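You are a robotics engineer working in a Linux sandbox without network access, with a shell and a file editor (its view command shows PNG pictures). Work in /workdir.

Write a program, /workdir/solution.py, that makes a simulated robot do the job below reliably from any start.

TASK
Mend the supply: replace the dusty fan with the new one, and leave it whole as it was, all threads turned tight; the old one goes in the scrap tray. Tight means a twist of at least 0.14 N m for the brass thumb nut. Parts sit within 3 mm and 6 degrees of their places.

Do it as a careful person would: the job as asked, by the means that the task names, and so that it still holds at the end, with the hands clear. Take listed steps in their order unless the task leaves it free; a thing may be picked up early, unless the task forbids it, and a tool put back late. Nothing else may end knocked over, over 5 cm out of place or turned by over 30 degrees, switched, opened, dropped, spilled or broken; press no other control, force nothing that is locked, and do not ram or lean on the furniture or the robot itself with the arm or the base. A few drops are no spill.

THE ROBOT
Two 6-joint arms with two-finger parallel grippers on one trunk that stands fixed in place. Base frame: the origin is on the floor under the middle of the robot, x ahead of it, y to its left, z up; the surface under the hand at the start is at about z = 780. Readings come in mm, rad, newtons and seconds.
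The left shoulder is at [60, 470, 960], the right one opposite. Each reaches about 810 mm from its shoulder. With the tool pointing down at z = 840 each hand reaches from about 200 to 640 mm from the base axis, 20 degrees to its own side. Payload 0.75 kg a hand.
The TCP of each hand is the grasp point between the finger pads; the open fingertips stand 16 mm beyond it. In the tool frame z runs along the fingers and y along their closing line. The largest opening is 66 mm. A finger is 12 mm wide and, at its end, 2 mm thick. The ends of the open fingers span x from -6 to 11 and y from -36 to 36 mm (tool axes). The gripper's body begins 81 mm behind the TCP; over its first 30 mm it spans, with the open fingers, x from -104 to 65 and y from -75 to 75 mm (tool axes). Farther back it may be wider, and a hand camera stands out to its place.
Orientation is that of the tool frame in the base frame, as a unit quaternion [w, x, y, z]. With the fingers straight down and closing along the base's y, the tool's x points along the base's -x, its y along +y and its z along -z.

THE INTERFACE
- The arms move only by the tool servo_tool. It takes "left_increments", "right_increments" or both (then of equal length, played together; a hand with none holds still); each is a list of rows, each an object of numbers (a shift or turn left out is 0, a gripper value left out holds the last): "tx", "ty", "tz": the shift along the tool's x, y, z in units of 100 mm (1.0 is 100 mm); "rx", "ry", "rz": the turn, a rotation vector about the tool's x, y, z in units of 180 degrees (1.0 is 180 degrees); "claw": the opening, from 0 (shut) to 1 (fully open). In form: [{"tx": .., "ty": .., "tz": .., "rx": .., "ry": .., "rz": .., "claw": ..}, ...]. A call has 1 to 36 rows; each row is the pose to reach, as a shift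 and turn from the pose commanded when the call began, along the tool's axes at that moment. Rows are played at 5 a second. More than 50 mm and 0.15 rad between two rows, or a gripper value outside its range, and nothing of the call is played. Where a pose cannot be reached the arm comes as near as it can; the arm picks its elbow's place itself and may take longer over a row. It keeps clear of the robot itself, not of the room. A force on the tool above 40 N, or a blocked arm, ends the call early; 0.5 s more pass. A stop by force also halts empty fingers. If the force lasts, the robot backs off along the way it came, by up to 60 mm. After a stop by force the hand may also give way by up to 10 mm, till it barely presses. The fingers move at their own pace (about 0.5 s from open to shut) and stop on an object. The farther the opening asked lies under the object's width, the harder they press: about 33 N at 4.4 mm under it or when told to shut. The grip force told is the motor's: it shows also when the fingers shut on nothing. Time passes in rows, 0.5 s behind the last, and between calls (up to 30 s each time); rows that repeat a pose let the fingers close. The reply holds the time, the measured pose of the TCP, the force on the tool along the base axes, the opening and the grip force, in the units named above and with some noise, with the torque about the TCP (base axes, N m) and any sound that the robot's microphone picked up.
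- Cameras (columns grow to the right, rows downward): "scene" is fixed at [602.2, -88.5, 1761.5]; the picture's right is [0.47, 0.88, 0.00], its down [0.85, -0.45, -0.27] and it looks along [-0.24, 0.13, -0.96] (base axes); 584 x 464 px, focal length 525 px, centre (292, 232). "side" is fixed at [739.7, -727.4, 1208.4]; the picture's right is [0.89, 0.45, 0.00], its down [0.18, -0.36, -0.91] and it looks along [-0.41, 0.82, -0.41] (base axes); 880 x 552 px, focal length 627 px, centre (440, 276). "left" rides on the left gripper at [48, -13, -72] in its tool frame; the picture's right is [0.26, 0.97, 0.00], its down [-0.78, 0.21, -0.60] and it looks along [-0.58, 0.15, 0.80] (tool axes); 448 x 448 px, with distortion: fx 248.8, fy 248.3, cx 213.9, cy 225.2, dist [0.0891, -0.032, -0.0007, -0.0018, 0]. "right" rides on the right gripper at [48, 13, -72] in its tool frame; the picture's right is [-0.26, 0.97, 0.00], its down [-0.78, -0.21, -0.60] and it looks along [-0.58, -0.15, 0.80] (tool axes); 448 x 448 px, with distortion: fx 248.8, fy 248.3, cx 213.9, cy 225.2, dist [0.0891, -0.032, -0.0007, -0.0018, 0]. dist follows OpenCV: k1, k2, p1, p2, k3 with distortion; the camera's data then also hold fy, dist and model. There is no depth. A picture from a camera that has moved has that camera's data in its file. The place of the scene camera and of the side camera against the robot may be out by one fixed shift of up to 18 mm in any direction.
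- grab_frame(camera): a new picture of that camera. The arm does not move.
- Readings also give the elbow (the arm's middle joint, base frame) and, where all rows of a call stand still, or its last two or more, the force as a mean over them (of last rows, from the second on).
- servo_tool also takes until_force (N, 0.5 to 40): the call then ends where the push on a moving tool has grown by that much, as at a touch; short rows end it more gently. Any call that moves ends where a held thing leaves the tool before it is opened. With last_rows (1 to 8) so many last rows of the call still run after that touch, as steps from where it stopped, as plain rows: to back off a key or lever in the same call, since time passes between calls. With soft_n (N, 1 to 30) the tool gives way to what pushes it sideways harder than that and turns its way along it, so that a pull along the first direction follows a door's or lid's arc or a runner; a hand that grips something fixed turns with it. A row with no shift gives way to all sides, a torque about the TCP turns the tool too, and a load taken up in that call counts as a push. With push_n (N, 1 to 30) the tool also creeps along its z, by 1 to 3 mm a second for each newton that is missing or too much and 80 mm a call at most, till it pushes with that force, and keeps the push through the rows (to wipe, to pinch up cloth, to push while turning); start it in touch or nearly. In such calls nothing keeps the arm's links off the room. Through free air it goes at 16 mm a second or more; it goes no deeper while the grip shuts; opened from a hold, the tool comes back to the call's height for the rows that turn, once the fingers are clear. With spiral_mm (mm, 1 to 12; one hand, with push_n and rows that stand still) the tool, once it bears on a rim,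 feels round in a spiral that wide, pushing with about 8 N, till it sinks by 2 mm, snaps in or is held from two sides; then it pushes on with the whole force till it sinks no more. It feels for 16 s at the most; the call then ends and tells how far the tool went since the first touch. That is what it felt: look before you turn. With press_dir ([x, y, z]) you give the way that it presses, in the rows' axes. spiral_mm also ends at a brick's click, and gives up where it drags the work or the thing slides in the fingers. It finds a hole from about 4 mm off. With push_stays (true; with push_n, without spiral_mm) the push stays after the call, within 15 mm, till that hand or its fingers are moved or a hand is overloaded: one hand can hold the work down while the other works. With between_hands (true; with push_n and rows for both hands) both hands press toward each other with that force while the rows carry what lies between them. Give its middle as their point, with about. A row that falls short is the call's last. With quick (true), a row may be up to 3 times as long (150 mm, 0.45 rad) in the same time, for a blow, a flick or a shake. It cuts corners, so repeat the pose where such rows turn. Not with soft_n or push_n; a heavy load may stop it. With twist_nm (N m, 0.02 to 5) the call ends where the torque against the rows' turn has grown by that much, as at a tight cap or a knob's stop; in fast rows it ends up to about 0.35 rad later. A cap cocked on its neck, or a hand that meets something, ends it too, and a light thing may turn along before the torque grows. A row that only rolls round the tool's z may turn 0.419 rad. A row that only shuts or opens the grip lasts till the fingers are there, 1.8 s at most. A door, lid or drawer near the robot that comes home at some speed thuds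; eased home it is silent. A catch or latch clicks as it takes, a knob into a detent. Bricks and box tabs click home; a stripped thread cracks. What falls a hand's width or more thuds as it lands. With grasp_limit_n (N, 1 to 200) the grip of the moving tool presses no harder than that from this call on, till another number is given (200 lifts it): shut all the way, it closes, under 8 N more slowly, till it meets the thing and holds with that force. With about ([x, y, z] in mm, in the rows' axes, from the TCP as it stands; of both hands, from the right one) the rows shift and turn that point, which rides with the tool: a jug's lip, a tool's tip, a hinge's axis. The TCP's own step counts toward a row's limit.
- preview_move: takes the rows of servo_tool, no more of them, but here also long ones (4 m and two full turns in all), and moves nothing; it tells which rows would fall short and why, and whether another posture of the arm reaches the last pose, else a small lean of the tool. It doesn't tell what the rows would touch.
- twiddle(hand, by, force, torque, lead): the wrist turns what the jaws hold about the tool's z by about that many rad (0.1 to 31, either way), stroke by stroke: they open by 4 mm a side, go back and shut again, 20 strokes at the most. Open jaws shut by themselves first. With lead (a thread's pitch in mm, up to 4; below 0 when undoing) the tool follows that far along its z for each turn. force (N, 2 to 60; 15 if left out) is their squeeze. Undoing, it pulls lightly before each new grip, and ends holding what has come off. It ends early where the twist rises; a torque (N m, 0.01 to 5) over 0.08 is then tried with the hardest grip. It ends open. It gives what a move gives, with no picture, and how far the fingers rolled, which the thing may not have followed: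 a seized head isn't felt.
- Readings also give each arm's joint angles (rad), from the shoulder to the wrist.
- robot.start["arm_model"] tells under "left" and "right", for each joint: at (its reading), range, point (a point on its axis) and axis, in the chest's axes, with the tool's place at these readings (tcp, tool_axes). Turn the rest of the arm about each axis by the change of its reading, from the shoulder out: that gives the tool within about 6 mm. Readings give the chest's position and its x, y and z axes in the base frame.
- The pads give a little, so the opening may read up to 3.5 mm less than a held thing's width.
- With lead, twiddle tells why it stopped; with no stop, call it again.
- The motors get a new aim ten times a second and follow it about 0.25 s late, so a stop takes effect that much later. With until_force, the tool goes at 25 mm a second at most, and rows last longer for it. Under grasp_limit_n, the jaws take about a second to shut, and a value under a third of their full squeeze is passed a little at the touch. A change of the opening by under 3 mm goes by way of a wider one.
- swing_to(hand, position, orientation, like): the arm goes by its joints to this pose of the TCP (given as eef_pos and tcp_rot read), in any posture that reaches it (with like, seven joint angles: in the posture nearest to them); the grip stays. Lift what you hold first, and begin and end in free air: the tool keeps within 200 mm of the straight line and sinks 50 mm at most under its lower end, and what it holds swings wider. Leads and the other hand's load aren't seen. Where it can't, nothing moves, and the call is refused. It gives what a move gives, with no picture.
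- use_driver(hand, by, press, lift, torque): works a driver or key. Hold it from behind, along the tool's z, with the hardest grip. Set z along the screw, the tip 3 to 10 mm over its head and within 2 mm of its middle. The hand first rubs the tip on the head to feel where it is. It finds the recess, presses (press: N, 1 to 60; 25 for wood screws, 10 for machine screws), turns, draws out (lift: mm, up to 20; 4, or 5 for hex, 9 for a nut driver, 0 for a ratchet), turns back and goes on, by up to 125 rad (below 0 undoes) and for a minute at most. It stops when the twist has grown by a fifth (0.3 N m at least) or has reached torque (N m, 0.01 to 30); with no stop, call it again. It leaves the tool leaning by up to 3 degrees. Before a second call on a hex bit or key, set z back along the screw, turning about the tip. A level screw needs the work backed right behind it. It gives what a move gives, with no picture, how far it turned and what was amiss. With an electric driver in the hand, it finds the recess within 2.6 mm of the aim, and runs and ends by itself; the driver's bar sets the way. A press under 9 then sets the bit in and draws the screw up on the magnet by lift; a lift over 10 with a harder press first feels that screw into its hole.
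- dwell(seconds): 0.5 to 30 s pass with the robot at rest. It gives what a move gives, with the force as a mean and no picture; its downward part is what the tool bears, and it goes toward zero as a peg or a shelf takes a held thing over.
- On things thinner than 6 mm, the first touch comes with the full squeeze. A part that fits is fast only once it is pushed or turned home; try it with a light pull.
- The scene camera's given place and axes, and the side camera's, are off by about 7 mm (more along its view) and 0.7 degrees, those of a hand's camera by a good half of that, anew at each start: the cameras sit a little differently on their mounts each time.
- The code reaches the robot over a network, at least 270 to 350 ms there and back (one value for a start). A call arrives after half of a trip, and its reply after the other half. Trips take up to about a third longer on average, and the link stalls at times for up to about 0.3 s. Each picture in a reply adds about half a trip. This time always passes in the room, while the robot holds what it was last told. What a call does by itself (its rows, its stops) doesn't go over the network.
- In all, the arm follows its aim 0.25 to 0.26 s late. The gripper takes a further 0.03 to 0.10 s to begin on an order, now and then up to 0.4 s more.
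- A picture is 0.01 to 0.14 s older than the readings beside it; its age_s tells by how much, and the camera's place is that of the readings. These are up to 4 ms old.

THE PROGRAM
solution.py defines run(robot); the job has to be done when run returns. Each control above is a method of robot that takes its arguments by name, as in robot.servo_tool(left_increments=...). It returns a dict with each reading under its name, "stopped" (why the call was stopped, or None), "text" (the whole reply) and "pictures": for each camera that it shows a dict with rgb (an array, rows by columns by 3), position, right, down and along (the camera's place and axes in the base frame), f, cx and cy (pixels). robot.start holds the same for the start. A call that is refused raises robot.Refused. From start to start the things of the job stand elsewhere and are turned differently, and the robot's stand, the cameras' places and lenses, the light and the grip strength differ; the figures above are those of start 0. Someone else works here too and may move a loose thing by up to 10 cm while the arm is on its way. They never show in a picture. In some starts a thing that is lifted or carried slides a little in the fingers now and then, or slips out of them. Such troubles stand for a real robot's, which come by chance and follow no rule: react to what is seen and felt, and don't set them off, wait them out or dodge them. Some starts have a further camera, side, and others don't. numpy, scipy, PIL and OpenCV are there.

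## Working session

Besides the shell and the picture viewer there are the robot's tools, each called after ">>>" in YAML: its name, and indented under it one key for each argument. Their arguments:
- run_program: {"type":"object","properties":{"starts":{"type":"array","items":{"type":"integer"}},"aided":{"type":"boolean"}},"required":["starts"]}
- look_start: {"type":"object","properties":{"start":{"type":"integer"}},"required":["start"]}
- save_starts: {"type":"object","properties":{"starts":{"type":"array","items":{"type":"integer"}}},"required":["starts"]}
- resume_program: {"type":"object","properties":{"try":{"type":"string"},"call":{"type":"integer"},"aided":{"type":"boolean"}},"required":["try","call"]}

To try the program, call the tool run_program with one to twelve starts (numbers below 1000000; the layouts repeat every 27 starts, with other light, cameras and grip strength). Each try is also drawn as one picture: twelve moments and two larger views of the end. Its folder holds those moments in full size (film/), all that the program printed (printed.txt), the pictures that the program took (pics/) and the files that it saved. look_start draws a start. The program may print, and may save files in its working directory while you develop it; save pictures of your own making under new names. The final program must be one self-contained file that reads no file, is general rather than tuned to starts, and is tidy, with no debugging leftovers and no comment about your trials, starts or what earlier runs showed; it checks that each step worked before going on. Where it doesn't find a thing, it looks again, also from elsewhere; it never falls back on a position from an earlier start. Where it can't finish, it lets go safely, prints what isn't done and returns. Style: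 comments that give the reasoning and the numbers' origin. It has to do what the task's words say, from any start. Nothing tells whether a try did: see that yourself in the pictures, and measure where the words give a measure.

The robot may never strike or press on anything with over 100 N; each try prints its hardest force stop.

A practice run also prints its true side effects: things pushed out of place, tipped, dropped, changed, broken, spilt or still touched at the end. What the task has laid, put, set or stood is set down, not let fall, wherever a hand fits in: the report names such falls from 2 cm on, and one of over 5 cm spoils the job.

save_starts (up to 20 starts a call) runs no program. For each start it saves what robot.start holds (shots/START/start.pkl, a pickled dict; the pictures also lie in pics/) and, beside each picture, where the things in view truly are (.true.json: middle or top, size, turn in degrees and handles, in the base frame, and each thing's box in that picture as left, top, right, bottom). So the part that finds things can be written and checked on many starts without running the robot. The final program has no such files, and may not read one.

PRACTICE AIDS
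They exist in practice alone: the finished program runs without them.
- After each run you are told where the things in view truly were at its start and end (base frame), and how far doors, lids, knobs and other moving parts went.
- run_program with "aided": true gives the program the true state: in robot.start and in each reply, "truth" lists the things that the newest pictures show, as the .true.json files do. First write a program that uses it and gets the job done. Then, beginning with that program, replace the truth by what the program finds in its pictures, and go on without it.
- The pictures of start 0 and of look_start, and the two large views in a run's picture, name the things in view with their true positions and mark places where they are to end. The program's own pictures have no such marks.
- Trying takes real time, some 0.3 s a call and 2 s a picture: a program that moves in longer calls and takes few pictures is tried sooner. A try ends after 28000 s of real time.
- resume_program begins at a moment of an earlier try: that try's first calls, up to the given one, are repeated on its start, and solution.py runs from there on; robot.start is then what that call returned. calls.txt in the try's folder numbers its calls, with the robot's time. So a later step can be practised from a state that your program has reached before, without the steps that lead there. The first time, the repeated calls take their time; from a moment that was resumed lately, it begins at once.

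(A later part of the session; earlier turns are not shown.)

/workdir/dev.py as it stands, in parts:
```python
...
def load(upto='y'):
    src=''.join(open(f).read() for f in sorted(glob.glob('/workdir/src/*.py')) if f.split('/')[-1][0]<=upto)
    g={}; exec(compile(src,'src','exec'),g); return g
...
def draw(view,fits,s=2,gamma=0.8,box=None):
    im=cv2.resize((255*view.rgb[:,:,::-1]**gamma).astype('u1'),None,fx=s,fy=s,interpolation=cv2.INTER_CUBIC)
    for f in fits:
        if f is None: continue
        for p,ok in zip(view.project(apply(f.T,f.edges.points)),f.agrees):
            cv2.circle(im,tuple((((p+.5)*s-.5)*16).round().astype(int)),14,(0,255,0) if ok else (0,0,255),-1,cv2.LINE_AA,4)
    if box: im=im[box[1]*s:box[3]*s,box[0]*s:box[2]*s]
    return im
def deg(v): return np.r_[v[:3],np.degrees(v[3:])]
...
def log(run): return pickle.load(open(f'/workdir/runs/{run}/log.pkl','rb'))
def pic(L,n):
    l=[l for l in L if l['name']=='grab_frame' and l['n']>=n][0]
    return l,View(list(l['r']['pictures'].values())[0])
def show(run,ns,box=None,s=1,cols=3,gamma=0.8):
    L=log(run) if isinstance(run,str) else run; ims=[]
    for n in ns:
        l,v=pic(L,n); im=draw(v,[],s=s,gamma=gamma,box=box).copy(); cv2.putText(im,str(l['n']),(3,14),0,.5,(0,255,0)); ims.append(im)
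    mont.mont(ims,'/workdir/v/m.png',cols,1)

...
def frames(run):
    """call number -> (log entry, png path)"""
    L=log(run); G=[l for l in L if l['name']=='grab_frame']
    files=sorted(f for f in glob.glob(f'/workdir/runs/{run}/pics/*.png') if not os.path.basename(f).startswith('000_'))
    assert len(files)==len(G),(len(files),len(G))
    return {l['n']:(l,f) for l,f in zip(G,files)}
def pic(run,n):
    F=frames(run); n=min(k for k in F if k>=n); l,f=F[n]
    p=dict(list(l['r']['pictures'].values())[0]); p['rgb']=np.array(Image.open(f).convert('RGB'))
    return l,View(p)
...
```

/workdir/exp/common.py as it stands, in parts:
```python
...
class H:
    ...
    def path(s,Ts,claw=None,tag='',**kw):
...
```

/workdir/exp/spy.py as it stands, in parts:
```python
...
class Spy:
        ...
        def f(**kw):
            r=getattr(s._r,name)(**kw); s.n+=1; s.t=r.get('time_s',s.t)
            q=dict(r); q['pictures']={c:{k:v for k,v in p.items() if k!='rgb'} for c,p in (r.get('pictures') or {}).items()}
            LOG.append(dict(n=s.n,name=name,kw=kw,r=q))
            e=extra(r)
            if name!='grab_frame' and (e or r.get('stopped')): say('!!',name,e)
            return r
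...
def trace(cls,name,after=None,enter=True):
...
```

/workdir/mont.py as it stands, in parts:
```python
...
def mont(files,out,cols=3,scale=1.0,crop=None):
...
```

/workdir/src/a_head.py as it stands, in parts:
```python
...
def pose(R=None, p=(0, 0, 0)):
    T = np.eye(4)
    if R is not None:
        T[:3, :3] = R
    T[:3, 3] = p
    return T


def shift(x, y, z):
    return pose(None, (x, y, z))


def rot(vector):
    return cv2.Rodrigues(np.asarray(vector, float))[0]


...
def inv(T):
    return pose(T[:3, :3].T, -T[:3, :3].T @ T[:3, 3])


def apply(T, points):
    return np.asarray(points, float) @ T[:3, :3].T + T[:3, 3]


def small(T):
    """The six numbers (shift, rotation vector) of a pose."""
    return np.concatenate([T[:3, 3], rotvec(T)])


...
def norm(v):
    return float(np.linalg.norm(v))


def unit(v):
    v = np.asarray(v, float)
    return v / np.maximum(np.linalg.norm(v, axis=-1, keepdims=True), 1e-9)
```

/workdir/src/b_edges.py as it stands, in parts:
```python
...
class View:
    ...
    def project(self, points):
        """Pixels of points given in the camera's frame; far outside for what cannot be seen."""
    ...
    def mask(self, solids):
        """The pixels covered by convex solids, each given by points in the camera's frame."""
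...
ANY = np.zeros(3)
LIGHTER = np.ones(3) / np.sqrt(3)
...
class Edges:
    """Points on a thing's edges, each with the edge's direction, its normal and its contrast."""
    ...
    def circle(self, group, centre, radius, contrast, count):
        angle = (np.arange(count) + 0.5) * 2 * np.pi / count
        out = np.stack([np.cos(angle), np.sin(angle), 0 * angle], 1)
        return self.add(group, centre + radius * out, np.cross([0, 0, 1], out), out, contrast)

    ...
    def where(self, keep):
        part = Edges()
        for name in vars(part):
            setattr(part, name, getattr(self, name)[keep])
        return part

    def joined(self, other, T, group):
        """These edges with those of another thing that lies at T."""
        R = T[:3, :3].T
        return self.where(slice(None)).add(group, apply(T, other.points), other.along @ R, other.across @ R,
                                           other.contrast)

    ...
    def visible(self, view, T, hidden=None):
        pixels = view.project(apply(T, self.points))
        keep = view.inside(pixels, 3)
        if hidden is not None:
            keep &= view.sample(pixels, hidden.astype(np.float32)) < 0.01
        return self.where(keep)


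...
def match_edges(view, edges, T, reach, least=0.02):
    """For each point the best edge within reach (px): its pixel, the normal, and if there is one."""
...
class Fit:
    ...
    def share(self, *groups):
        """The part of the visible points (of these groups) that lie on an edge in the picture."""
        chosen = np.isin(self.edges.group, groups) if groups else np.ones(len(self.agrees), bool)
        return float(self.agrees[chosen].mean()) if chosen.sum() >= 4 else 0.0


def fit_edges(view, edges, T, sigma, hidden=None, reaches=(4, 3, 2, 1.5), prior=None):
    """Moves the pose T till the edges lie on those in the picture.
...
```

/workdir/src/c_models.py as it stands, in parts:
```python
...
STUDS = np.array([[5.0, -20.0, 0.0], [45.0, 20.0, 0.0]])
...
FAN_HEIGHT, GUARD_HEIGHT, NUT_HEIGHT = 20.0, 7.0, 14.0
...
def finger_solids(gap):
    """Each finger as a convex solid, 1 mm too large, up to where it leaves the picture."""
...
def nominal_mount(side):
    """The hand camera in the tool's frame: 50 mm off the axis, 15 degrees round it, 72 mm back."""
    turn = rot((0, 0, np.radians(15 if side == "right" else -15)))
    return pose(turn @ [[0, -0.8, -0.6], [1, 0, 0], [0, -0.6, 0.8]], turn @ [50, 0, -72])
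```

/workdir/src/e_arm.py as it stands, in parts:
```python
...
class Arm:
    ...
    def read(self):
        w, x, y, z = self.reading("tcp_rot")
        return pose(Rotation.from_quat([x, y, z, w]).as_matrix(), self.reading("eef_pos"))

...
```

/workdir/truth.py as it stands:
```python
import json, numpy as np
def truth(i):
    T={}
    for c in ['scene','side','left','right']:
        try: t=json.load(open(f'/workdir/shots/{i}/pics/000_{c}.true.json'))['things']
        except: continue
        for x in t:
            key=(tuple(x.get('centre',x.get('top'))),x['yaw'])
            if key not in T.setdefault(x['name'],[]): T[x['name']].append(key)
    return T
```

```bash
cd /workdir && cat > t40.py <<'EOF'
from dev import *
# list frames where a nut was fitted or failed
for k in (3,6,10,19,24,7):
    run=f'012_start{k}'
    os.system(f"grep -n 'not to be seen' runs/{run}/trace.txt | grep xx | head -5 | cut -c1-100")
    F=frames(run)
    print(run,[ (n,round(f['score'],2)) for n,(l,_) in F.items() for f in l.get('fits',[]) if f['kind']=='thumb nut'])
EOF
python3 t40.py; python3 - <<'EOF'
import sys; sys.path.insert(0,'/workdir')
from dev import *
F=frames('012_start3'); l,f=F[max(F)]
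print(l['r'].keys()); 
for t in l['r']['truth']: print(t)
EOF
```

```text
682: 463  763.9          xx see_part the thumb nut is not to be seen
683: 463  763.9          xx align the thumb nut is not to be seen
684: 463  763.9          xx close_in the thumb nut is not to be seen
685: 463  763.9        xx fetch the thumb nut is not to be seen
686: 463  763.9      xx make_ready the thumb nut is not to be seen
648: 442  787.4          xx see_part the guard is not to be seen
680: 468  830.9      xx see_supply the supply is not to be seen
681: 468  830.9      xx held_on_lid the supply is not to be seen
682: 468  830.9      xx align the supply is not to be seen
683: 468  830.9      xx thread_on the supply is not to be seen
158: 120  243.9        xx see_part the thumb nut is not to be seen
159: 120  243.9        xx set_down the thumb nut is not to be seen
160: 120  243.9      xx lay_aside the thumb nut is not to be seen
161: 120  243.9    xx take_off_nut the thumb nut is not to be seen
521: 354  627.7          xx see_part the thumb nut is not to be seen
104:  80  155.8        xx see_part the thumb nut is not to be seen
105:  80  155.8        xx set_down the thumb nut is not to be seen
106:  80  155.8      xx lay_aside the thumb nut is not to be seen
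107:  80  155.8    xx clear_hands the thumb nut is not to be seen
564: 393  681.4          xx see_part the thumb nut is not to be seen
564: 404  739.8          xx see_part the thumb nut is not to be seen
565: 404  739.8          xx close_in the thumb nut is not to be seen
566: 404  739.8        xx fetch the thumb nut is not to be seen
567: 404  739.8      xx make_ready the thumb nut is not to be seen
568: 404  739.8    xx put_on_nut the thumb nut is not to be seen
677: 470  799.6          xx see_part the thumb nut is not to be seen
012_start3 [(96, np.float64(0.88)), (164, np.float64(0.85)), (456, np.float64(0.76)), (459, np.float64(0.96)), (461, np.float64(0.92)), (467, np.float64(0.78)), (470, np.float64(1.0)), (472, np.float64(0.94)), (478, np.float64(0.85)), (481, np.float64(0.98)), (483, np.float64(0.96)), (489, np.float64(0.74)), (492, np.float64(1.0)), (494, np.float64(0.96)), (496, np.float64(0.75)), (502, np.float64(0.92)), (505, np.float64(1.0)), (507, np.float64(0.86)), (509, np.float64(0.75))]
012_start6 [(61, np.float64(0.9)), (125, np.float64(0.88)), (584, np.float64(0.83)), (587, np.float64(0.98)), (593, np.float64(0.83)), (596, np.float64(1.0)), (598, np.float64(0.91)), (600, np.float64(0.95)), (602, np.float64(1.0)), (608, np.float64(0.9)), (611, np.float64(0.8)), (617, np.float64(0.92)), (620, np.float64(1.0)), (622, np.float64(0.81)), (624, np.float64(0.91)), (626, np.float64(1.0)), (632, np.float64(0.94)), (635, np.float64(0.98)), (637, np.float64(0.95)), (639, np.float64(1.0)), (641, np.float64(1.0)), (643, np.float64(1.0)), (645, np.float64(1.0)), (647, np.float64(1.0)), (649, np.float64(1.0)), (651, np.float64(1.0))]
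012_start10 [(64, np.float64(0.9)), (347, np.float64(0.77)), (350, np.float64(0.91)), (352, np.float64(0.77)), (361, np.float64(1.0)), (364, np.float64(0.89)), (366, np.float64(0.73)), (368, np.float64(0.73)), (374, np.float64(0.81)), (377, np.float64(0.8)), (383, np.float64(0.95)), (386, np.float64(1.0)), (388, np.float64(0.75)), (394, np.float64(0.86)), (397, np.float64(0.8)), (399, np.float64(0.78)), (401, np.float64(0.73)), (403, np.float64(0.82)), (405, np.float64(1.0)), (407, np.float64(0.79)), (409, np.float64(0.73))]
012_start19 [(140, np.float64(0.98)), (386, np.float64(0.9)), (389, np.float64(1.0)), (391, np.float64(0.86)), (397, np.float64(0.92)), (400, np.float64(0.96)), (402, np.float64(0.77)), (408, np.float64(0.98)), (411, np.float64(1.0)), (413, np.float64(0.86)), (419, np.float64(0.9)), (422, np.float64(0.94)), (424, np.float64(0.95)), (426, np.float64(0.84)), (428, np.float64(0.88)), (434, np.float64(0.85)), (437, np.float64(0.94)), (439, np.float64(0.94)), (441, np.float64(0.84)), (443, np.float64(0.79))]
012_start24 [(60, np.float64(0.8)), (121, np.float64(0.85)), (399, np.float64(0.86)), (402, np.float64(0.89)), (408, np.float64(0.96)), (411, np.float64(1.0)), (413, np.float64(0.81)), (419, np.float64(1.0)), (422, np.float64(1.0)), (424, np.float64(0.74)), (430, np.float64(0.96)), (433, np.float64(0.95)), (435, np.float64(0.75)), (437, np.float64(1.0)), (439, np.float64(1.0)), (441, np.float64(0.86)), (443, np.float64(0.95)), (449, np.float64(1.0)), (452, np.float64(1.0)), (454, np.float64(0.74))]
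012_start7 [(98, np.float64(0.92)), (152, np.float64(0.81)), (472, np.float64(0.88)), (475, np.float64(0.98)), (477, np.float64(0.85)), (479, np.float64(0.9)), (481, np.float64(0.96)), (563, np.float64(0.85)), (566, np.float64(0.96)), (571, np.float64(0.92)), (573, np.float64(0.98)), (575, np.float64(0.88)), (577, np.float64(0.98))]
dict_keys(['stopped', 'text', 'taken', 'truth', 'pictures'])
{'name': 'power supply', 'centre': [468.0, 98.0, 822.0], 'size': [150.0, 86.0, 85.0], 'yaw': -140.0, 'tilt': 0, 'foot_top_z': [780.0, 865.0]}
{'name': 'new fan', 'centre': [448.0, 82.0, 840.0], 'size': [50.0, 50.0, 20.0], 'yaw': -140.0, 'tilt': 0, 'foot_top_z': [830.0, 850.0]}
{'name': 'fan guard', 'centre': [449.0, 83.0, 853.0], 'size': [50.0, 50.0, 7.0], 'yaw': -140.0, 'tilt': 0, 'foot_top_z': [850.0, 857.0]}
{'name': 'brass thumb nut', 'centre': [428.0, 230.0, 787.0], 'size': [20.0, 20.0, 14.0], 'yaw': -61.0, 'tilt': 0, 'foot_top_z': [780.0, 794.0]}
{'name': 'brass thumb nut', 'centre': [368.0, 180.0, 787.0], 'size': [20.0, 20.0, 14.0], 'yaw': -66.0, 'tilt': 0, 'foot_top_z': [780.0, 794.0]}
{'name': 'dusty fan', 'centre': [540.0, -156.0, 794.0], 'size': [50.0, 50.0, 20.0], 'yaw': 65.0, 'tilt': 0, 'foot_top_z': [784.0, 804.0]}
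{'name': 'scrap', 'top': [549.0, -157.0, 784.0], 'size': [124.0, 104.0], 'yaw': -115.0}
{'name': 'scrap tray', 'centre': [549.0, -157.0, 794.0], 'size': [130.0, 110.0, 28.0], 'yaw': -115.0, 'tilt': 0, 'foot_top_z': [780.0, 808.0]}
```

```bash
cd /workdir && cat > t41.py <<'EOF'
from dev import *
items=[(3,463),(3,496),(6,611),(6,651),(10,120),(10,368),(19,80),(19,393),(24,404),(24,454),(7,481),(7,577)]
ims=[]
for k,n in items:
    l,v=pic(f'012_start{k}',n)
    # nut about the tool point
    side=list(l['r']['pictures'])[0]
    m=inv(nominal_mount(side))
    c=v.project(apply(m,[[0,0,14]]))[0].round().astype(int)
    print(k,n,l['n'],c)
    im=draw(v,[],s=3,gamma=0.9,box=(c[0]-60,c[1]-75,c[0]+60,c[1]+45)).copy(); cv2.putText(im,f'{k} {l["n"]}',(3,14),0,.5,(0,255,0)); ims.append(im)
mont.mont(ims,'/workdir/v/m.png',4,1)
EOF
python3 t41.py
```

```text
3 463 463 [213 196]
3 496 496 [213 196]
6 611 611 [213 196]
6 651 651 [213 196]
10 120 120 [213 196]
10 368 368 [213 196]
19 80 80 [213 196]
19 393 393 [213 196]
24 404 404 [213 196]
24 454 454 [213 196]
7 481 481 [213 196]
7 577 577 [213 196]
```

View /workdir/v/m.png

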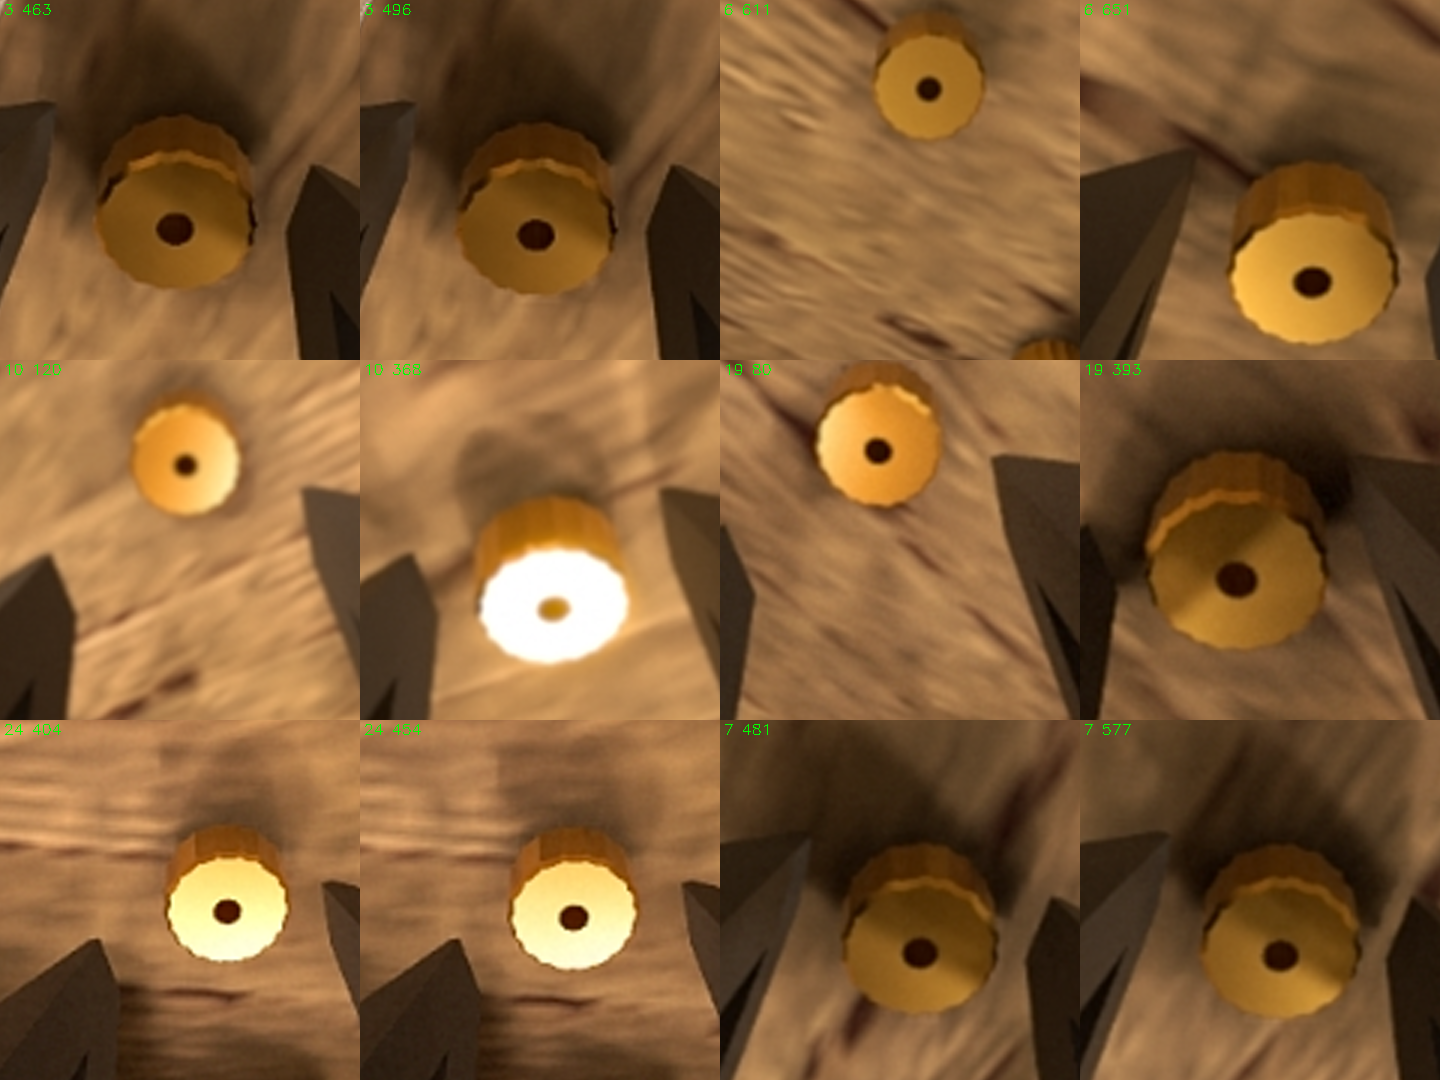

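```bash
cd /workdir && cat > t42.py <<'EOF'
# dataset of part pictures: (run, n, kind, guess T, mount, gap, logged ok)
from dev import *
import re
RUNS=[f'012_start{k}' for k in (0,1,3,6,7,10,19,24)]
def cases(kind,runs=RUNS):
    out=[]
    for run in runs:
        F=frames(run); txt=open(f'/workdir/runs/{run}/trace.txt').read()
        fails={int(m) for m in re.findall(r'^\s*(\d+) .*xx see_part the '+kind,txt,re.M)}
        prev=None
        for n,(l,_) in sorted(F.items()):
            fs=[f for f in l.get('fits',[]) if f['kind']==kind]
            p=list(l['r']['pictures'].values())[0]; side=list(l['r']['pictures'])[0]
            u,_,vt=np.linalg.svd(np.stack([p[k] for k in ("right","down","along")],1)); given=pose(u@vt,p['position'])
            if fs:
                out.append((run,n,fs[0]['T'],fs[0]['mount'],fs[0]['gap'],True)); prev=(n,given@fs[0]['T'],fs[0]['mount'],side)
            elif n in fails and prev and n-prev[0]<8 and side==prev[3]:
                L=log(run); gap=[x for x in L if x['n']<n and side+'_finger_gap' in x['r']][-1]['r'][side+'_finger_gap']
                out.append((run,n,inv(given)@prev[1],prev[2],gap,False))
    return out
if __name__=='__main__':
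    C=cases('thumb nut'); pickle.dump(C,open('nutcases.pkl','wb')); print(len(C),sum(not c[-1] for c in C))
    # radial profile of edge offsets
    import collections
    res=collections.defaultdict(list)
    for run,n,T,mount,gap,ok in C:
        if not ok: continue
        l,v=pic(run,n); eye=inv(T)[:3,3]; near=unit([eye[0],eye[1],0]); px=v.f[0]/T[2,3]
        if px<2.2: continue
        for name,e in dict(far=Edges().circle('a',(0,0,13.6),9.7,ANY,64),near=Edges().circle('a',(0,0,14),9.3,ANY,64),skirt=Edges().circle('a',(0,0,4),9.7,ANY,64),hole=Edges().circle('a',(0,0,14),2.1,LIGHTER,16)).items():
            d=e.across@near
            e=e.where({'far':d<0.2,'near':d>0.3,'skirt':d>0.3,'hole':d>-2}[name])
            t,nr,found=match_edges(v,e,T,3,0.01)
            off=np.sum((t-v.project(apply(T,e.points)))*nr,1)/px
            res[name].append((found.mean(),np.median(off[found]),np.std(off[found])))
    for k,r in res.items(): r=np.array(r); print(k,len(r),np.percentile(r,[5,50,95],axis=0).T.round(2).tolist())
EOF
python3 t42.py
```

```text
148 26
far 31 [[1.0, 1.0, 1.0], [-0.09, 0.0, 0.05], [0.09, 0.18, 0.29]]
near 31 [[0.94, 1.0, 1.0], [-0.42, 0.25, 0.5], [0.14, 0.18, 0.62]]
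skirt 31 [[0.33, 0.77, 1.0], [0.02, 0.71, 1.26], [0.1, 0.45, 0.78]]
hole 31 [[1.0, 1.0, 1.0], [-0.14, 0.18, 0.24], [0.05, 0.11, 0.27]]
```

```bash
cd /workdir && cat > t43.py <<'EOF'
from dev import *
import collections
RUNS=[f'012_start{k}' for k in (0,1,3,6,7,10,19,24)]
res=collections.defaultdict(list)
for run in RUNS:
    F=frames(run)
    for n,(l,_) in sorted(F.items()):
        fs=[f for f in l.get('fits',[]) if f['kind']=='lid']
        if not fs or n>22 or fs[0]['score']<0.9: continue
        f=fs[0]; l,v=pic(run,n); hidden=v.mask([apply(f['mount'],s) for s in finger_solids(f['gap'])])
        for stud in STUDS:
            T=f['T']@shift(stud[0],stud[1],27)
            eye=inv(T)[:3,3]; near=unit([eye[0],eye[1],0]); px=v.f[0]/T[2,3]
            if px<1.9: continue
            r=[]
            for name,e in dict(far=Edges().circle('a',(0,0,13.6),9.7,ANY,64),near=Edges().circle('a',(0,0,14),9.3,ANY,64),skirt=Edges().circle('a',(0,0,4),9.7,ANY,64),hole=Edges().circle('a',(0,0,14),2.1,LIGHTER,16)).items():
                d=e.across@near
                e=e.where({'far':d<0.2,'near':d>0.3,'skirt':d>0.3,'hole':d>-2}[name]).visible(v,T,hidden)
                if len(e.points)<8: continue
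                t,nr,found=match_edges(v,e,T,3,0.01)
                if not found.any(): continue
                off=np.sum((t-v.project(apply(T,e.points)))*nr,1)/px
                res[name].append((found.mean(),np.median(off[found]),np.std(off[found]))); r.append((name,round(float(np.median(off[found])),2)))
            print(run,n,round(px,2),round(np.degrees(np.arctan2(norm(eye[:2]),eye[2]-14))),r)
for k,r in res.items(): r=np.array(r); print(k,len(r),np.percentile(r,[5,50,95],axis=0).T.round(2).tolist())
EOF
python3 t43.py | tail -40
```

```text
012_start10 6 2.55 10 []
012_start10 11 2.08 26 [('far', 0.06), ('near', -0.63), ('skirt', -0.01), ('hole', -0.06)]
012_start10 13 2.45 33 [('far', -0.08), ('near', -0.41), ('skirt', 0.31), ('hole', 0.05)]
012_start10 13 1.99 52 [('far', -0.66)]
012_start10 16 2.42 32 [('far', 0.23), ('near', -0.81), ('skirt', -0.02), ('hole', -0.06)]
012_start10 16 1.96 52 [('far', -0.37)]
012_start10 17 2.41 32 [('far', 0.19), ('near', -0.79), ('skirt', -0.02), ('hole', 0.03)]
012_start10 17 1.96 52 [('far', -0.39)]
012_start10 20 2.37 32 [('far', 0.41), ('near', -1.04), ('skirt', -0.16), ('hole', 0.03)]
012_start10 20 1.93 51 [('far', -0.28)]
012_start10 22 2.38 32 [('far', 0.49), ('near', -1.03), ('skirt', -0.26), ('hole', 0.02)]
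012_start10 22 1.94 51 [('far', -0.24)]
012_start19 5 2.18 6 [('far', 0.33), ('near', 0.48), ('skirt', -0.04), ('hole', 0.06)]
012_start19 8 1.92 20 [('far', -0.18), ('near', 0.59), ('skirt', 0.02), ('hole', -0.04)]
012_start19 10 2.19 24 [('far', -0.17), ('near', 0.67), ('skirt', 0.04), ('hole', -0.03)]
012_start19 12 2.12 51 []
012_start19 12 2.55 31 [('far', -0.1), ('near', -0.41), ('skirt', 0.2), ('hole', 0.05)]
012_start19 15 2.16 51 []
012_start19 15 2.6 31 [('far', 0.23), ('near', -0.39), ('skirt', -0.08), ('hole', 0.05)]
012_start19 17 2.15 51 []
012_start19 17 2.58 31 [('far', 0.19), ('near', 0.38), ('skirt', -0.01), ('hole', 0.04)]
012_start19 19 2.14 51 []
012_start19 19 2.57 31 [('far', 0.25), ('near', -0.47), ('skirt', 0.01), ('hole', 0.06)]
012_start19 20 2.14 51 []
012_start19 20 2.57 31 [('far', 0.26), ('near', -0.51), ('skirt', -0.04), ('hole', 0.04)]
012_start24 5 1.91 16 [('far', -0.01), ('near', -0.26), ('skirt', 0.06), ('hole', 0.14)]
012_start24 12 2.18 33 [('far', -0.1), ('near', -0.15), ('skirt', 0.2), ('hole', 0.11)]
012_start24 12 2.0 47 []
012_start24 14 2.17 33 [('far', -0.11), ('near', -0.0), ('skirt', 0.19), ('hole', 0.15)]
012_start24 14 2.0 47 []
012_start24 16 2.22 34 [('far', -0.09), ('near', -0.01), ('skirt', 0.15), ('hole', 0.14)]
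012_start24 16 2.04 49 []
012_start24 19 2.23 34 [('far', 0.2), ('near', 0.0), ('skirt', -0.07), ('hole', 0.06)]
012_start24 19 2.03 49 []
012_start24 20 2.23 34 [('far', 0.23), ('near', 0.05), ('skirt', -0.06), ('hole', 0.07)]
012_start24 20 2.03 49 []
far 82 [[0.97, 1.0, 1.0], [-0.27, 0.1, 0.48], [0.13, 0.34, 0.5]]
near 77 [[0.96, 1.0, 1.0], [-0.7, -0.14, 0.81], [0.14, 0.55, 0.76]]
skirt 77 [[0.93, 1.0, 1.0], [-0.47, 0.04, 0.24], [0.17, 0.34, 0.63]]
hole 75 [[1.0, 1.0, 1.0], [-0.19, 0.04, 0.16], [0.1, 0.3, 0.61]]
```

```bash
cd /workdir && cat > t44.py <<'EOF'
from dev import *
import sys
C=pickle.load(open('nutcases.pkl','rb'))
def model(eye,nearr=None,holen=24):
    near = unit([eye[0], eye[1], 0])
    top = Edges().circle("rim", (0, 0, NUT_HEIGHT - 0.4), 9.7, ANY, 64)
    low = Edges().circle("skirt", (0, 0, 4.0), 9.7, ANY, 64)
    edges = top.where(top.across @ near < 0.2).joined(low.where(low.across @ near > 0.3), np.eye(4), "skirt")
    return edges.circle("hole", (0, 0, NUT_HEIGHT), 2.15, LIGHTER, holen)
ims=[]
for run,n,T,mount,gap,ok in C:
    l,v=pic(run,n); px=v.f[0]/T[2,3]
    if px<2.2: continue
    hidden=v.mask([apply(mount,s) for s in finger_solids(gap)])
    out=[]
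    for tl in (0.3,3):
        f=fit_edges(v,model(inv(T)[:3,3]),T,(30,30,4,tl,tl,0.01),hidden,reaches=(8,5,3,2,1.5))
        out.append((deg(small(inv(T)@f.T))[:5].round(1).tolist(),[round(f.share(g),2) for g in ('rim','skirt','hole')]))
    print(run[9:],n,ok,*out)
    c=v.project(apply(f.T,[[0,0,10]]))[0].round().astype(int)
    if not ok or n%4==0: ims.append(draw(v,[f],s=4,box=(c[0]-40,c[1]-40,c[0]+40,c[1]+40)))
mont.mont(ims[:20],'/workdir/v/m.png',5,1)
EOF
python3 t44.py | cut -c1-170
```

```text
3 463 False ([0.8, -0.9, -0.6, -0.0, -0.1], [0.97, 0.96, 0.5]) ([1.2, -1.0, -0.5, -0.2, -2.8], [0.94, 0.96, 0.96])
3 474 False ([0.9, -0.9, 0.1, -0.0, -0.1], [0.92, 0.96, 0.75]) ([1.3, -1.0, 0.1, -0.2, -2.7], [0.89, 0.96, 1.0])
3 485 False ([1.1, -0.6, -0.4, 0.0, -0.1], [0.92, 0.96, 0.71]) ([1.4, -0.5, -0.4, 0.2, -2.6], [0.94, 0.96, 1.0])
3 496 True ([0.0, 0.0, 0.0, -0.0, -0.1], [0.94, 0.96, 0.79]) ([0.4, -0.0, 0.0, -0.1, -2.6], [0.89, 0.96, 1.0])
3 498 False ([-0.1, -0.2, 0.1, -0.0, -0.1], [0.89, 1.0, 0.67]) ([0.3, -0.3, 0.2, -0.5, -2.8], [0.92, 1.0, 1.0])
3 509 True ([0.1, 0.0, 0.2, 0.0, -0.1], [0.95, 0.88, 0.92]) ([0.5, -0.0, 0.2, -0.1, -2.7], [0.95, 0.96, 1.0])
3 511 False ([0.4, 0.1, 0.5, -0.0, -0.1], [0.86, 0.96, 0.71]) ([0.8, 0.1, 0.5, -0.1, -2.6], [0.86, 0.96, 1.0])
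6 600 True ([-1.3, 3.8, 5.1, 0.1, 0.0], [0.83, 0.88, 0.38]) ([-1.4, 4.5, 5.5, 3.6, 0.1], [0.78, 1.0, 1.0])
6 602 True ([-1.1, 3.2, 4.3, 0.1, 0.0], [0.81, 0.92, 0.38]) ([-1.2, 3.9, 4.7, 3.6, 0.1], [0.78, 1.0, 1.0])
6 604 False ([-1.1, 3.2, 4.3, 0.1, 0.0], [0.83, 0.92, 0.38]) ([-1.2, 3.9, 4.7, 3.7, 0.0], [0.81, 1.0, 1.0])
6 624 True ([-1.3, 4.0, 5.2, 0.1, 0.0], [0.89, 0.96, 0.38]) ([-1.4, 4.7, 5.6, 3.6, 0.1], [0.78, 1.0, 1.0])
6 626 True ([-1.0, 3.1, 4.1, 0.1, 0.0], [0.89, 0.92, 0.38]) ([-1.1, 3.8, 4.5, 3.7, -0.1], [0.78, 1.0, 1.0])
6 628 False ([-0.8, 3.2, 4.0, 0.1, 0.0], [0.89, 0.88, 0.33]) ([-0.9, 3.9, 4.4, 3.7, -0.1], [0.82, 0.96, 1.0])
6 639 True ([-1.1, 3.5, 4.5, 0.1, 0.0], [0.83, 0.92, 0.38]) ([-1.2, 4.1, 4.9, 3.6, 0.3], [0.75, 1.0, 1.0])
6 641 True ([-1.1, 3.4, 4.3, 0.1, 0.0], [0.81, 0.88, 0.42]) ([-1.2, 4.0, 4.7, 3.5, 0.2], [0.78, 1.0, 1.0])
6 643 True ([-1.0, 3.3, 4.2, 0.1, 0.0], [0.83, 0.88, 0.38]) ([-1.1, 3.9, 4.6, 3.5, 0.2], [0.72, 0.96, 1.0])
6 645 True ([-1.0, 3.2, 4.1, 0.1, 0.0], [0.81, 0.88, 0.38]) ([-1.2, 3.9, 4.6, 3.7, 0.5], [0.75, 1.0, 1.0])
6 647 True ([-1.1, 3.6, 4.6, 0.1, 0.0], [0.81, 0.85, 0.38]) ([-1.3, 4.3, 5.0, 3.6, 0.4], [0.72, 1.0, 1.0])
6 649 True ([-1.1, 3.5, 4.6, 0.1, 0.0], [0.78, 0.92, 0.33]) ([-1.2, 4.2, 5.0, 3.6, 0.2], [0.72, 1.0, 1.0])
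6 651 True ([-1.1, 3.5, 4.5, 0.1, 0.0], [0.78, 0.88, 0.38]) ([-1.2, 4.2, 4.9, 3.7, 0.3], [0.72, 1.0, 1.0])
6 653 False ([-1.1, 3.3, 4.6, 0.1, 0.0], [0.81, 0.92, 0.38]) ([-1.2, 4.0, 5.0, 3.7, 0.1], [0.72, 1.0, 1.0])
7 479 True ([0.1, 0.0, 0.2, 0.0, -0.1], [0.89, 1.0, 1.0]) ([0.4, 0.2, 0.1, 1.3, -2.2], [0.92, 1.0, 1.0])
7 481 True ([0.0, 0.0, 0.1, 0.0, -0.1], [0.92, 1.0, 1.0]) ([0.2, 0.2, -0.1, 1.1, -2.1], [0.94, 1.0, 1.0])
7 575 True ([0.1, 0.1, 0.3, 0.0, -0.1], [0.78, 1.0, 1.0]) ([0.3, 0.1, 0.0, 0.6, -1.7], [0.86, 1.0, 1.0])
7 577 True ([0.0, 0.0, 0.1, 0.0, -0.1], [0.97, 0.96, 1.0]) ([0.2, 0.1, 0.0, 0.7, -1.6], [0.94, 1.0, 1.0])
10 354 False ([-0.2, -2.1, 0.9, 0.0, 0.0], [0.27, 0.4, 0.0]) ([0.0, -2.0, 1.1, 1.0, -0.7], [0.24, 0.44, 0.08])
10 368 True ([0.0, 0.0, 0.0, -0.0, 0.0], [0.86, 1.0, 0.67]) ([-0.0, -0.1, 0.0, -0.4, 0.1], [0.86, 1.0, 0.67])
10 370 False ([-0.4, 0.1, -0.1, 0.0, 0.0], [0.78, 1.0, 0.58]) ([-0.5, 0.2, -0.1, 0.5, 0.4], [0.75, 1.0, 0.58])
10 390 False ([0.6, -0.7, 1.0, -0.0, 0.0], [0.86, 0.96, 0.5]) ([0.4, -0.7, 0.9, 0.3, 1.0], [0.81, 0.96, 0.5])
10 401 True ([0.0, 0.0, -0.0, -0.0, -0.0], [0.86, 1.0, 0.58]) ([-0.0, 0.0, -0.1, 0.2, -0.2], [0.78, 1.0, 0.58])
10 403 True ([-0.0, 0.0, -0.0, -0.0, -0.0], [0.83, 1.0, 0.75]) ([0.1, 0.0, -0.0, 0.2, -0.8], [0.78, 1.0, 0.83])
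10 405 True ([3.1, -0.5, 3.2, -0.0, -0.0], [0.78, 1.0, 0.58]) ([3.4, -0.5, 3.3, 0.0, -1.3], [0.75, 1.0, 0.83])
10 407 True ([0.1, -0.0, 0.1, -0.0, -0.0], [0.9, 1.0, 0.62]) ([0.3, -0.1, 0.2, -0.2, -0.7], [0.9, 1.0, 0.75])
10 409 True ([-0.0, 0.0, -0.0, -0.0, -0.0], [0.84, 1.0, 0.62]) ([0.3, -0.0, 0.1, -0.1, -1.1], [0.84, 1.0, 0.75])
10 411 False ([0.2, -0.4, 0.4, -0.0, -0.0], [0.83, 1.0, 0.58]) ([0.1, -0.4, 0.4, 0.7, -0.3], [0.75, 1.0, 0.54])
19 393 False ([4.5, -0.9, 7.1, -0.0, -0.1], [0.78, 0.96, 0.38]) ([4.9, -1.0, 7.1, -0.9, -3.2], [0.78, 1.0, 1.0])
19 404 False ([4.3, -0.9, 7.4, -0.0, -0.1], [0.78, 0.96, 0.33]) ([4.8, -1.0, 7.4, -0.7, -3.5], [0.78, 1.0, 1.0])
19 413 True ([3.1, -1.2, 5.7, -0.0, -0.1], [0.86, 0.88, 0.46]) ([-2.6, 1.0, -3.7, 1.7, 3.6], [0.72, 0.27, 0.67])
19 415 False ([3.4, -0.6, 6.1, -0.0, -0.1], [0.75, 0.96, 0.38]) ([3.9, -0.7, 6.2, -0.9, -3.3], [0.75, 1.0, 1.0])
19 426 True ([2.0, -0.7, 3.1, -0.0, -0.1], [0.78, 0.96, 0.42]) ([2.4, -0.8, 3.0, -0.9, -3.1], [0.75, 0.96, 1.0])
19 428 True ([2.5, -0.8, 3.8, -0.0, -0.1], [0.8, 0.88, 0.54]) ([2.8, -1.0, 3.8, -0.9, -2.9], [0.77, 0.96, 1.0])
19 430 False ([2.4, -0.8, 3.5, -0.0, -0.1], [0.75, 0.96, 0.38]) ([2.9, -0.9, 3.5, -0.9, -3.2], [0.78, 1.0, 1.0])
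19 441 True ([3.5, -1.2, 5.1, -0.0, -0.1], [0.86, 1.0, 0.33]) ([3.9, -1.3, 5.1, -1.0, -3.5], [0.84, 1.0, 1.0])
19 443 True ([1.0, -0.1, 1.4, -0.0, -0.1], [0.72, 1.0, 0.38]) ([1.4, -0.2, 1.4, -0.6, -3.2], [0.75, 1.0, 1.0])
19 445 False ([1.0, -0.2, 1.5, -0.0, -0.1], [0.84, 1.0, 0.5]) ([1.4, -0.3, 1.5, -0.6, -2.9], [0.78, 1.0, 1.0])
24 439 True ([3.3, -0.4, 4.1, -0.0, -0.1], [0.7, 0.96, 0.71]) ([3.8, -0.5, 4.4, -0.5, -2.6], [0.65, 0.96, 1.0])
24 441 True ([3.8, -0.6, 4.8, -0.0, -0.1], [0.67, 0.85, 0.62]) ([4.3, -0.7, 5.1, -0.4, -2.6], [0.64, 0.96, 1.0])
24 443 True ([3.8, -0.6, 4.8, -0.0, -0.1], [0.69, 0.92, 0.79]) ([4.2, -0.8, 5.0, -0.7, -2.6], [0.64, 0.92, 1.0])
24 445 False ([3.8, -0.6, 4.7, -0.0, -0.1], [0.69, 0.81, 0.75]) ([4.3, -0.7, 5.0, -0.6, -2.6], [0.64, 0.92, 1.0])
```

View /workdir/v/m.png

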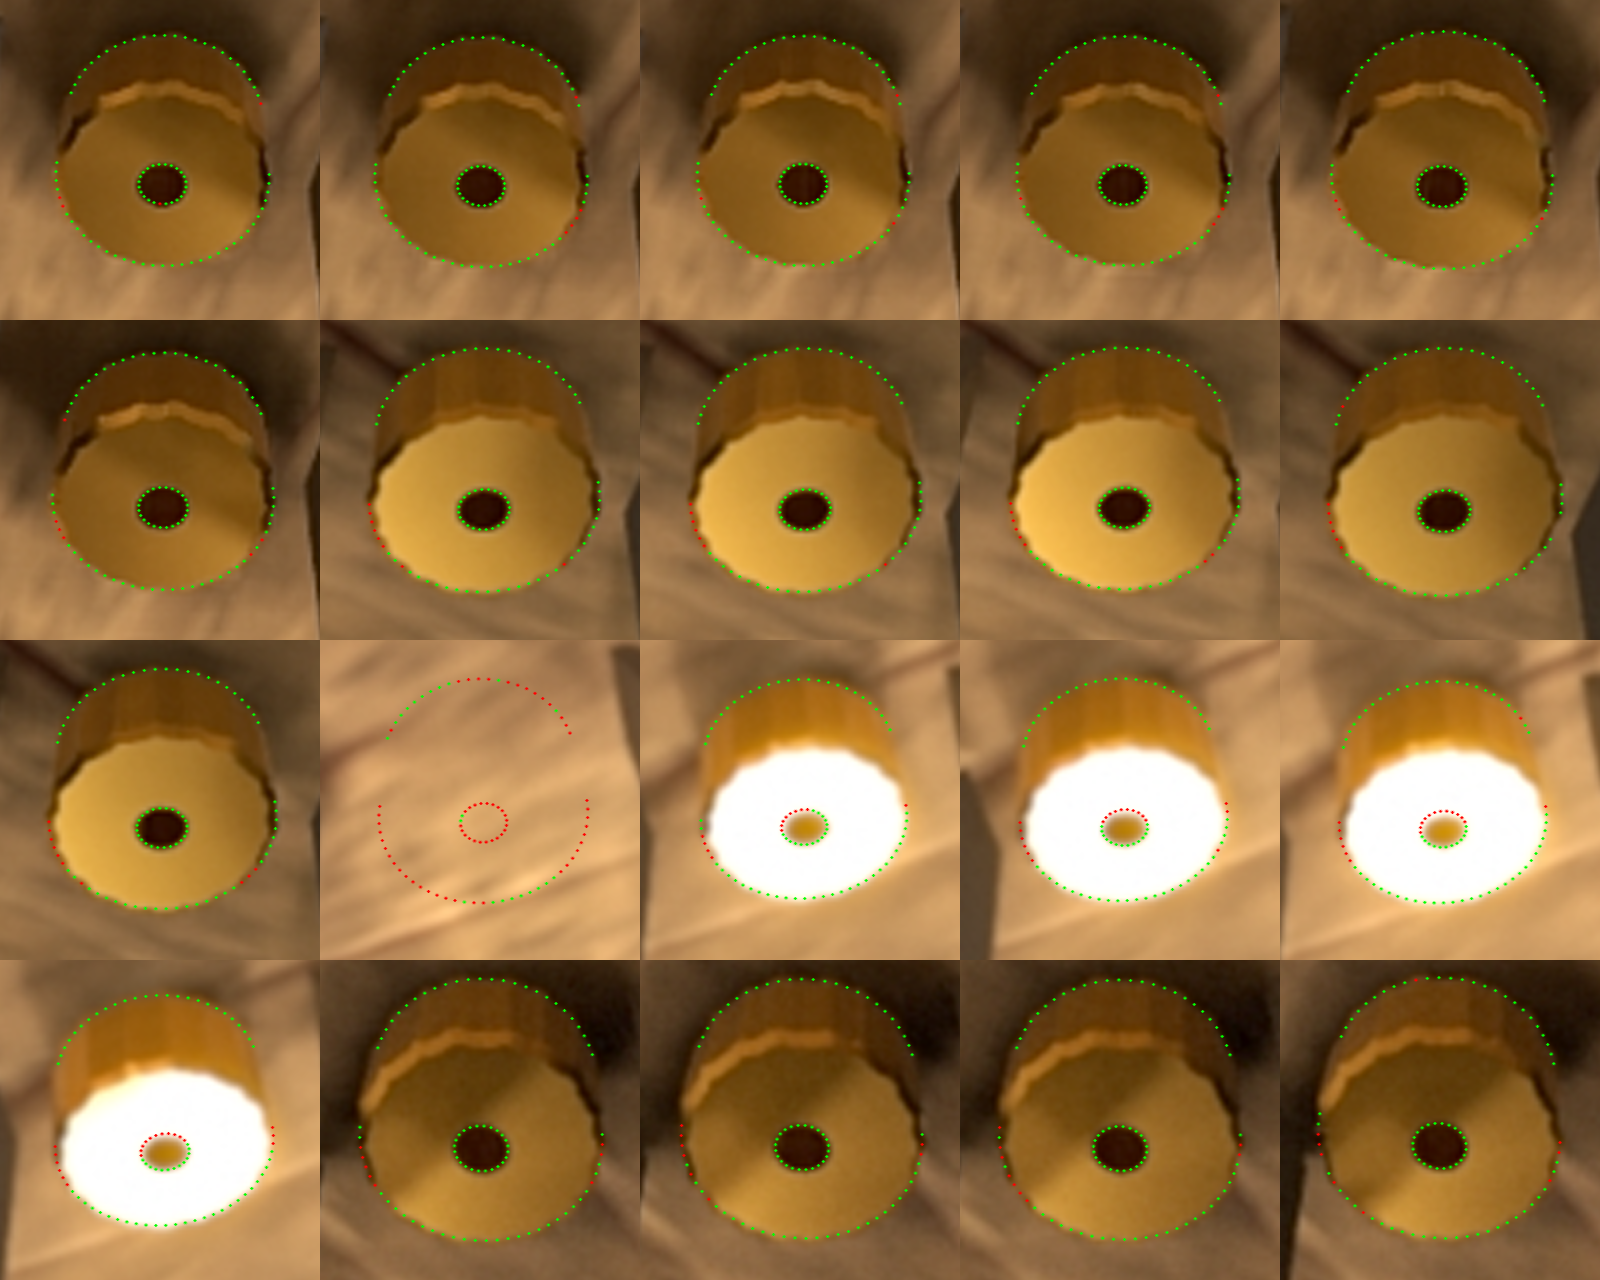

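```bash
cd /workdir && cat > t45.py <<'EOF'
from dev import *
RUNS=[f'012_start{k}' for k in (0,1,3,6,7,10,19,24)]
data={}
for run in RUNS:
    L=log(run); latest={}; rows=[]
    for l in L:
        if l['name']!='grab_frame': latest.update(l['r']); continue
        side=list(l['r']['pictures'])[0]
        for f in l.get('fits',[]):
            if f['kind'] in ('lid','new fan','dusty fan','guard','scrap tray') and f['score']>0.9 and f['T'][2,3]<220:
                w,x,y,z=latest[side+'_tcp_rot']; read=pose(Rotation.from_quat([x,y,z,w]).as_matrix(),latest[side+'_eef_pos'])
                seen=read@inv(f['mount'])@f['T']; q=np.array(latest[side+'_joint angles'])
                e=np.cross(seen[:3,2],[0,0,1])
                zt={'lid':830,'scrap tray':780}.get(f['kind'],780 if seen[2,3]<800 else None)
                dz=np.nan if zt is None else zt-(pose(rot(e),read[:3,3]-rot(e)@read[:3,3])@seen)[2,3]
                rows.append((l['n'],side,f['kind'],f.get('held'),q,e,dz,read))
    data[run]=rows
pickle.dump(data,open('errs.pkl','wb'))
for run in ('012_start6','012_start19','012_start3'):
    last=None
    for n,side,kind,held,q,e,dz,read in data[run]:
        key=(side,kind,held,round(q[0]*8),round(q[6]))
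        if key==last: continue
        last=key
        sh=np.array([60,470 if side=='left' else -470]); b=np.arctan2(*(read[:2,3]-sh)[::-1])
        print(run[9:],n,side[0],kind[:5],(held or '-')[:5],q[[0,1,3,5,6]].round(1),'base',np.degrees(e[:2]).round(1),'waist',np.degrees((rot((0,0,-b))@e)[:2]).round(1),'dz',round(dz,1))
EOF
python3 t45.py | awk 'NR%2==0' | head -70
```

```text
6 8 l lid - [ 0.9  0.8  0.9  1.5 -2.8] base [-4.3 -0. ] waist [-2.9 -3.3] dz 2.3
6 65 l lid - [ 0.9  0.6  1.2  1.4 -2.8] base [-3.5  0.1] waist [-2.3 -2.6] dz 2.0
6 129 l lid - [0.9 0.6 1.2 1.4 1.2] base [-3.7  1.3] waist [-3.4 -2. ] dz 2.0
6 155 l guard - [0.3 0.4 1.9 0.9 0.7] base [-2.8 -1.5] waist [-2.4 -2.1] dz -0.9
6 170 l lid dusty [0.9 0.7 1.2 1.3 1.3] base [-3.2  0.6] waist [-2.6 -2. ] dz 2.0
6 189 r dusty - [1.  0.6 1.3 1.3 0.7] base [-0.1  2.4] waist [1.9 1.4] dz -1.2
6 214 r scrap - [ 0.6  0.8  0.9  1.4 -1.4] base [0.8 3.2] waist [2.5 2.2] dz 2.9
6 232 l new f - [0.5 0.6 1.1 1.4 0.4] base [-2.8  0.1] waist [-2.4 -1.3] dz -0.6
6 254 l lid new f [ 0.9  0.6  1.1  1.5 -1.9] base [-2.8 -0.5] waist [-1.4 -2.5] dz 2.1
6 303 l lid new f [0.9 0.7 1.2 1.3 1.3] base [-3.1  0.4] waist [-2.4 -2.1] dz 1.8
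6 343 l lid new f [ 0.9  0.6  1.1  1.5 -1.9] base [-2.9 -0.5] waist [-1.5 -2.5] dz 2.0
6 446 l guard - [0.4 0.3 1.5 1.3 0.4] base [-2.2 -2.4] waist [-1.2 -3. ] dz -1.0
6 460 l lid guard [0.9 0.7 1.1 1.5 1.2] base [-2.3  0.2] waist [-1.6 -1.6] dz 1.8
6 500 l lid guard [0.9 0.6 1.1 1.5 1.2] base [-2.2  0. ] waist [-1.5 -1.7] dz 1.4
6 555 l lid guard [0.9 0.7 1.  1.5 1.2] base [-3.3  2.7] waist [-4.2 -0.8] dz 1.1
19 8 r lid - [0.7 0.7 1.  1.4 2.8] base [-1.2 -1.2] waist [-1.7 -0.2] dz -0.8
19 55 r lid thumb [ 0.7  0.7  1.   1.4 -2.8] base [-0.3 -4.5] waist [-3.  -3.4] dz -1.0
19 122 r lid - [ 0.7  0.6  1.3  1.2 -2.8] base [-1.2 -1.4] waist [-1.8 -0.2] dz -0.7
19 144 r lid - [0.7 0.6 1.1 1.4 0.2] base [-1.9 -0.4] waist [-1.7  1. ] dz -0.3
19 174 r lid - [0.7 0.6 1.1 1.4 0.2] base [-1.  -0.1] waist [-0.8  0.6] dz -0.6
19 201 r dusty - [ 0.3  0.8  1.   1.3 -0.2] base [-2.3 -0.1] waist [-2.2  0.6] dz -0.9
19 224 r scrap - [0.5 1.  0.7 0.9 2.7] base [-1.5 -0.7] waist [-1.6  0.3] dz -1.7
19 246 l new f - [ 0.6  0.6  1.2  1.4 -0.2] base [ 0.4 -0.6] waist [ 0.7 -0.2] dz -1.5
19 275 r new f - [1.  0.9 0.6 1.6 1.8] base [-0.8 -0.7] waist [-1.   0.2] dz -1.5
19 344 r guard - [ 0.4  0.3  1.6  1.2 -0.1] base [-1.4 -1.3] waist [-1.8 -0.6] dz -1.8
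19 366 r lid guard [0.7 0.7 1.2 1.3 0.2] base [-1.5 -0.9] waist [-1.7  0.3] dz -0.6
3 8 l lid - [0.7 0.8 0.8 1.5 1.5] base [3.  0.3] waist [2.  2.3] dz -0.5
3 79 l lid - [0.8 0.9 0.8 1.4 2.8] base [ 2.4 -0.9] waist [2.2 1.2] dz -0.2
3 100 l lid - [ 0.7  0.6  1.1  1.4 -2.8] base [ 3.1 -0.5] waist [2.6 1.8] dz -0.9
3 149 l lid thumb [0.7 0.7 1.2 1.3 2.8] base [ 3.1 -0.4] waist [2.6 1.8] dz -1.0
3 180 l lid guard [ 0.8  0.7  1.   1.3 -0. ] base [2.9 0.3] waist [1.9 2.2] dz -0.6
3 199 l lid - [ 0.8  0.7  0.9  1.5 -0.1] base [2.8 1.2] waist [1.2 2.8] dz -0.2
3 228 l dusty - [ 1.   0.9  0.9  1.3 -1.4] base [ 3.2 -0.7] waist [2.4 2.3] dz -0.3
3 254 r scrap - [0.6 0.9 0.6 1.6 1. ] base [-2.8 -1. ] waist [-2.9  0.7] dz -1.9
3 275 l new f - [ 0.4  0.8  1.   0.8 -0.1] base [ 4.1 -0.1] waist [3.7 1.8] dz -5.9
3 328 l lid new f [ 0.8  0.7  1.   1.4 -0. ] base [2.9 0.4] waist [1.8 2.3] dz -0.2
3 384 l lid guard [ 0.8  0.7  1.   1.4 -0. ] base [3.4 1.3] waist [1.4 3.3] dz 0.2
```

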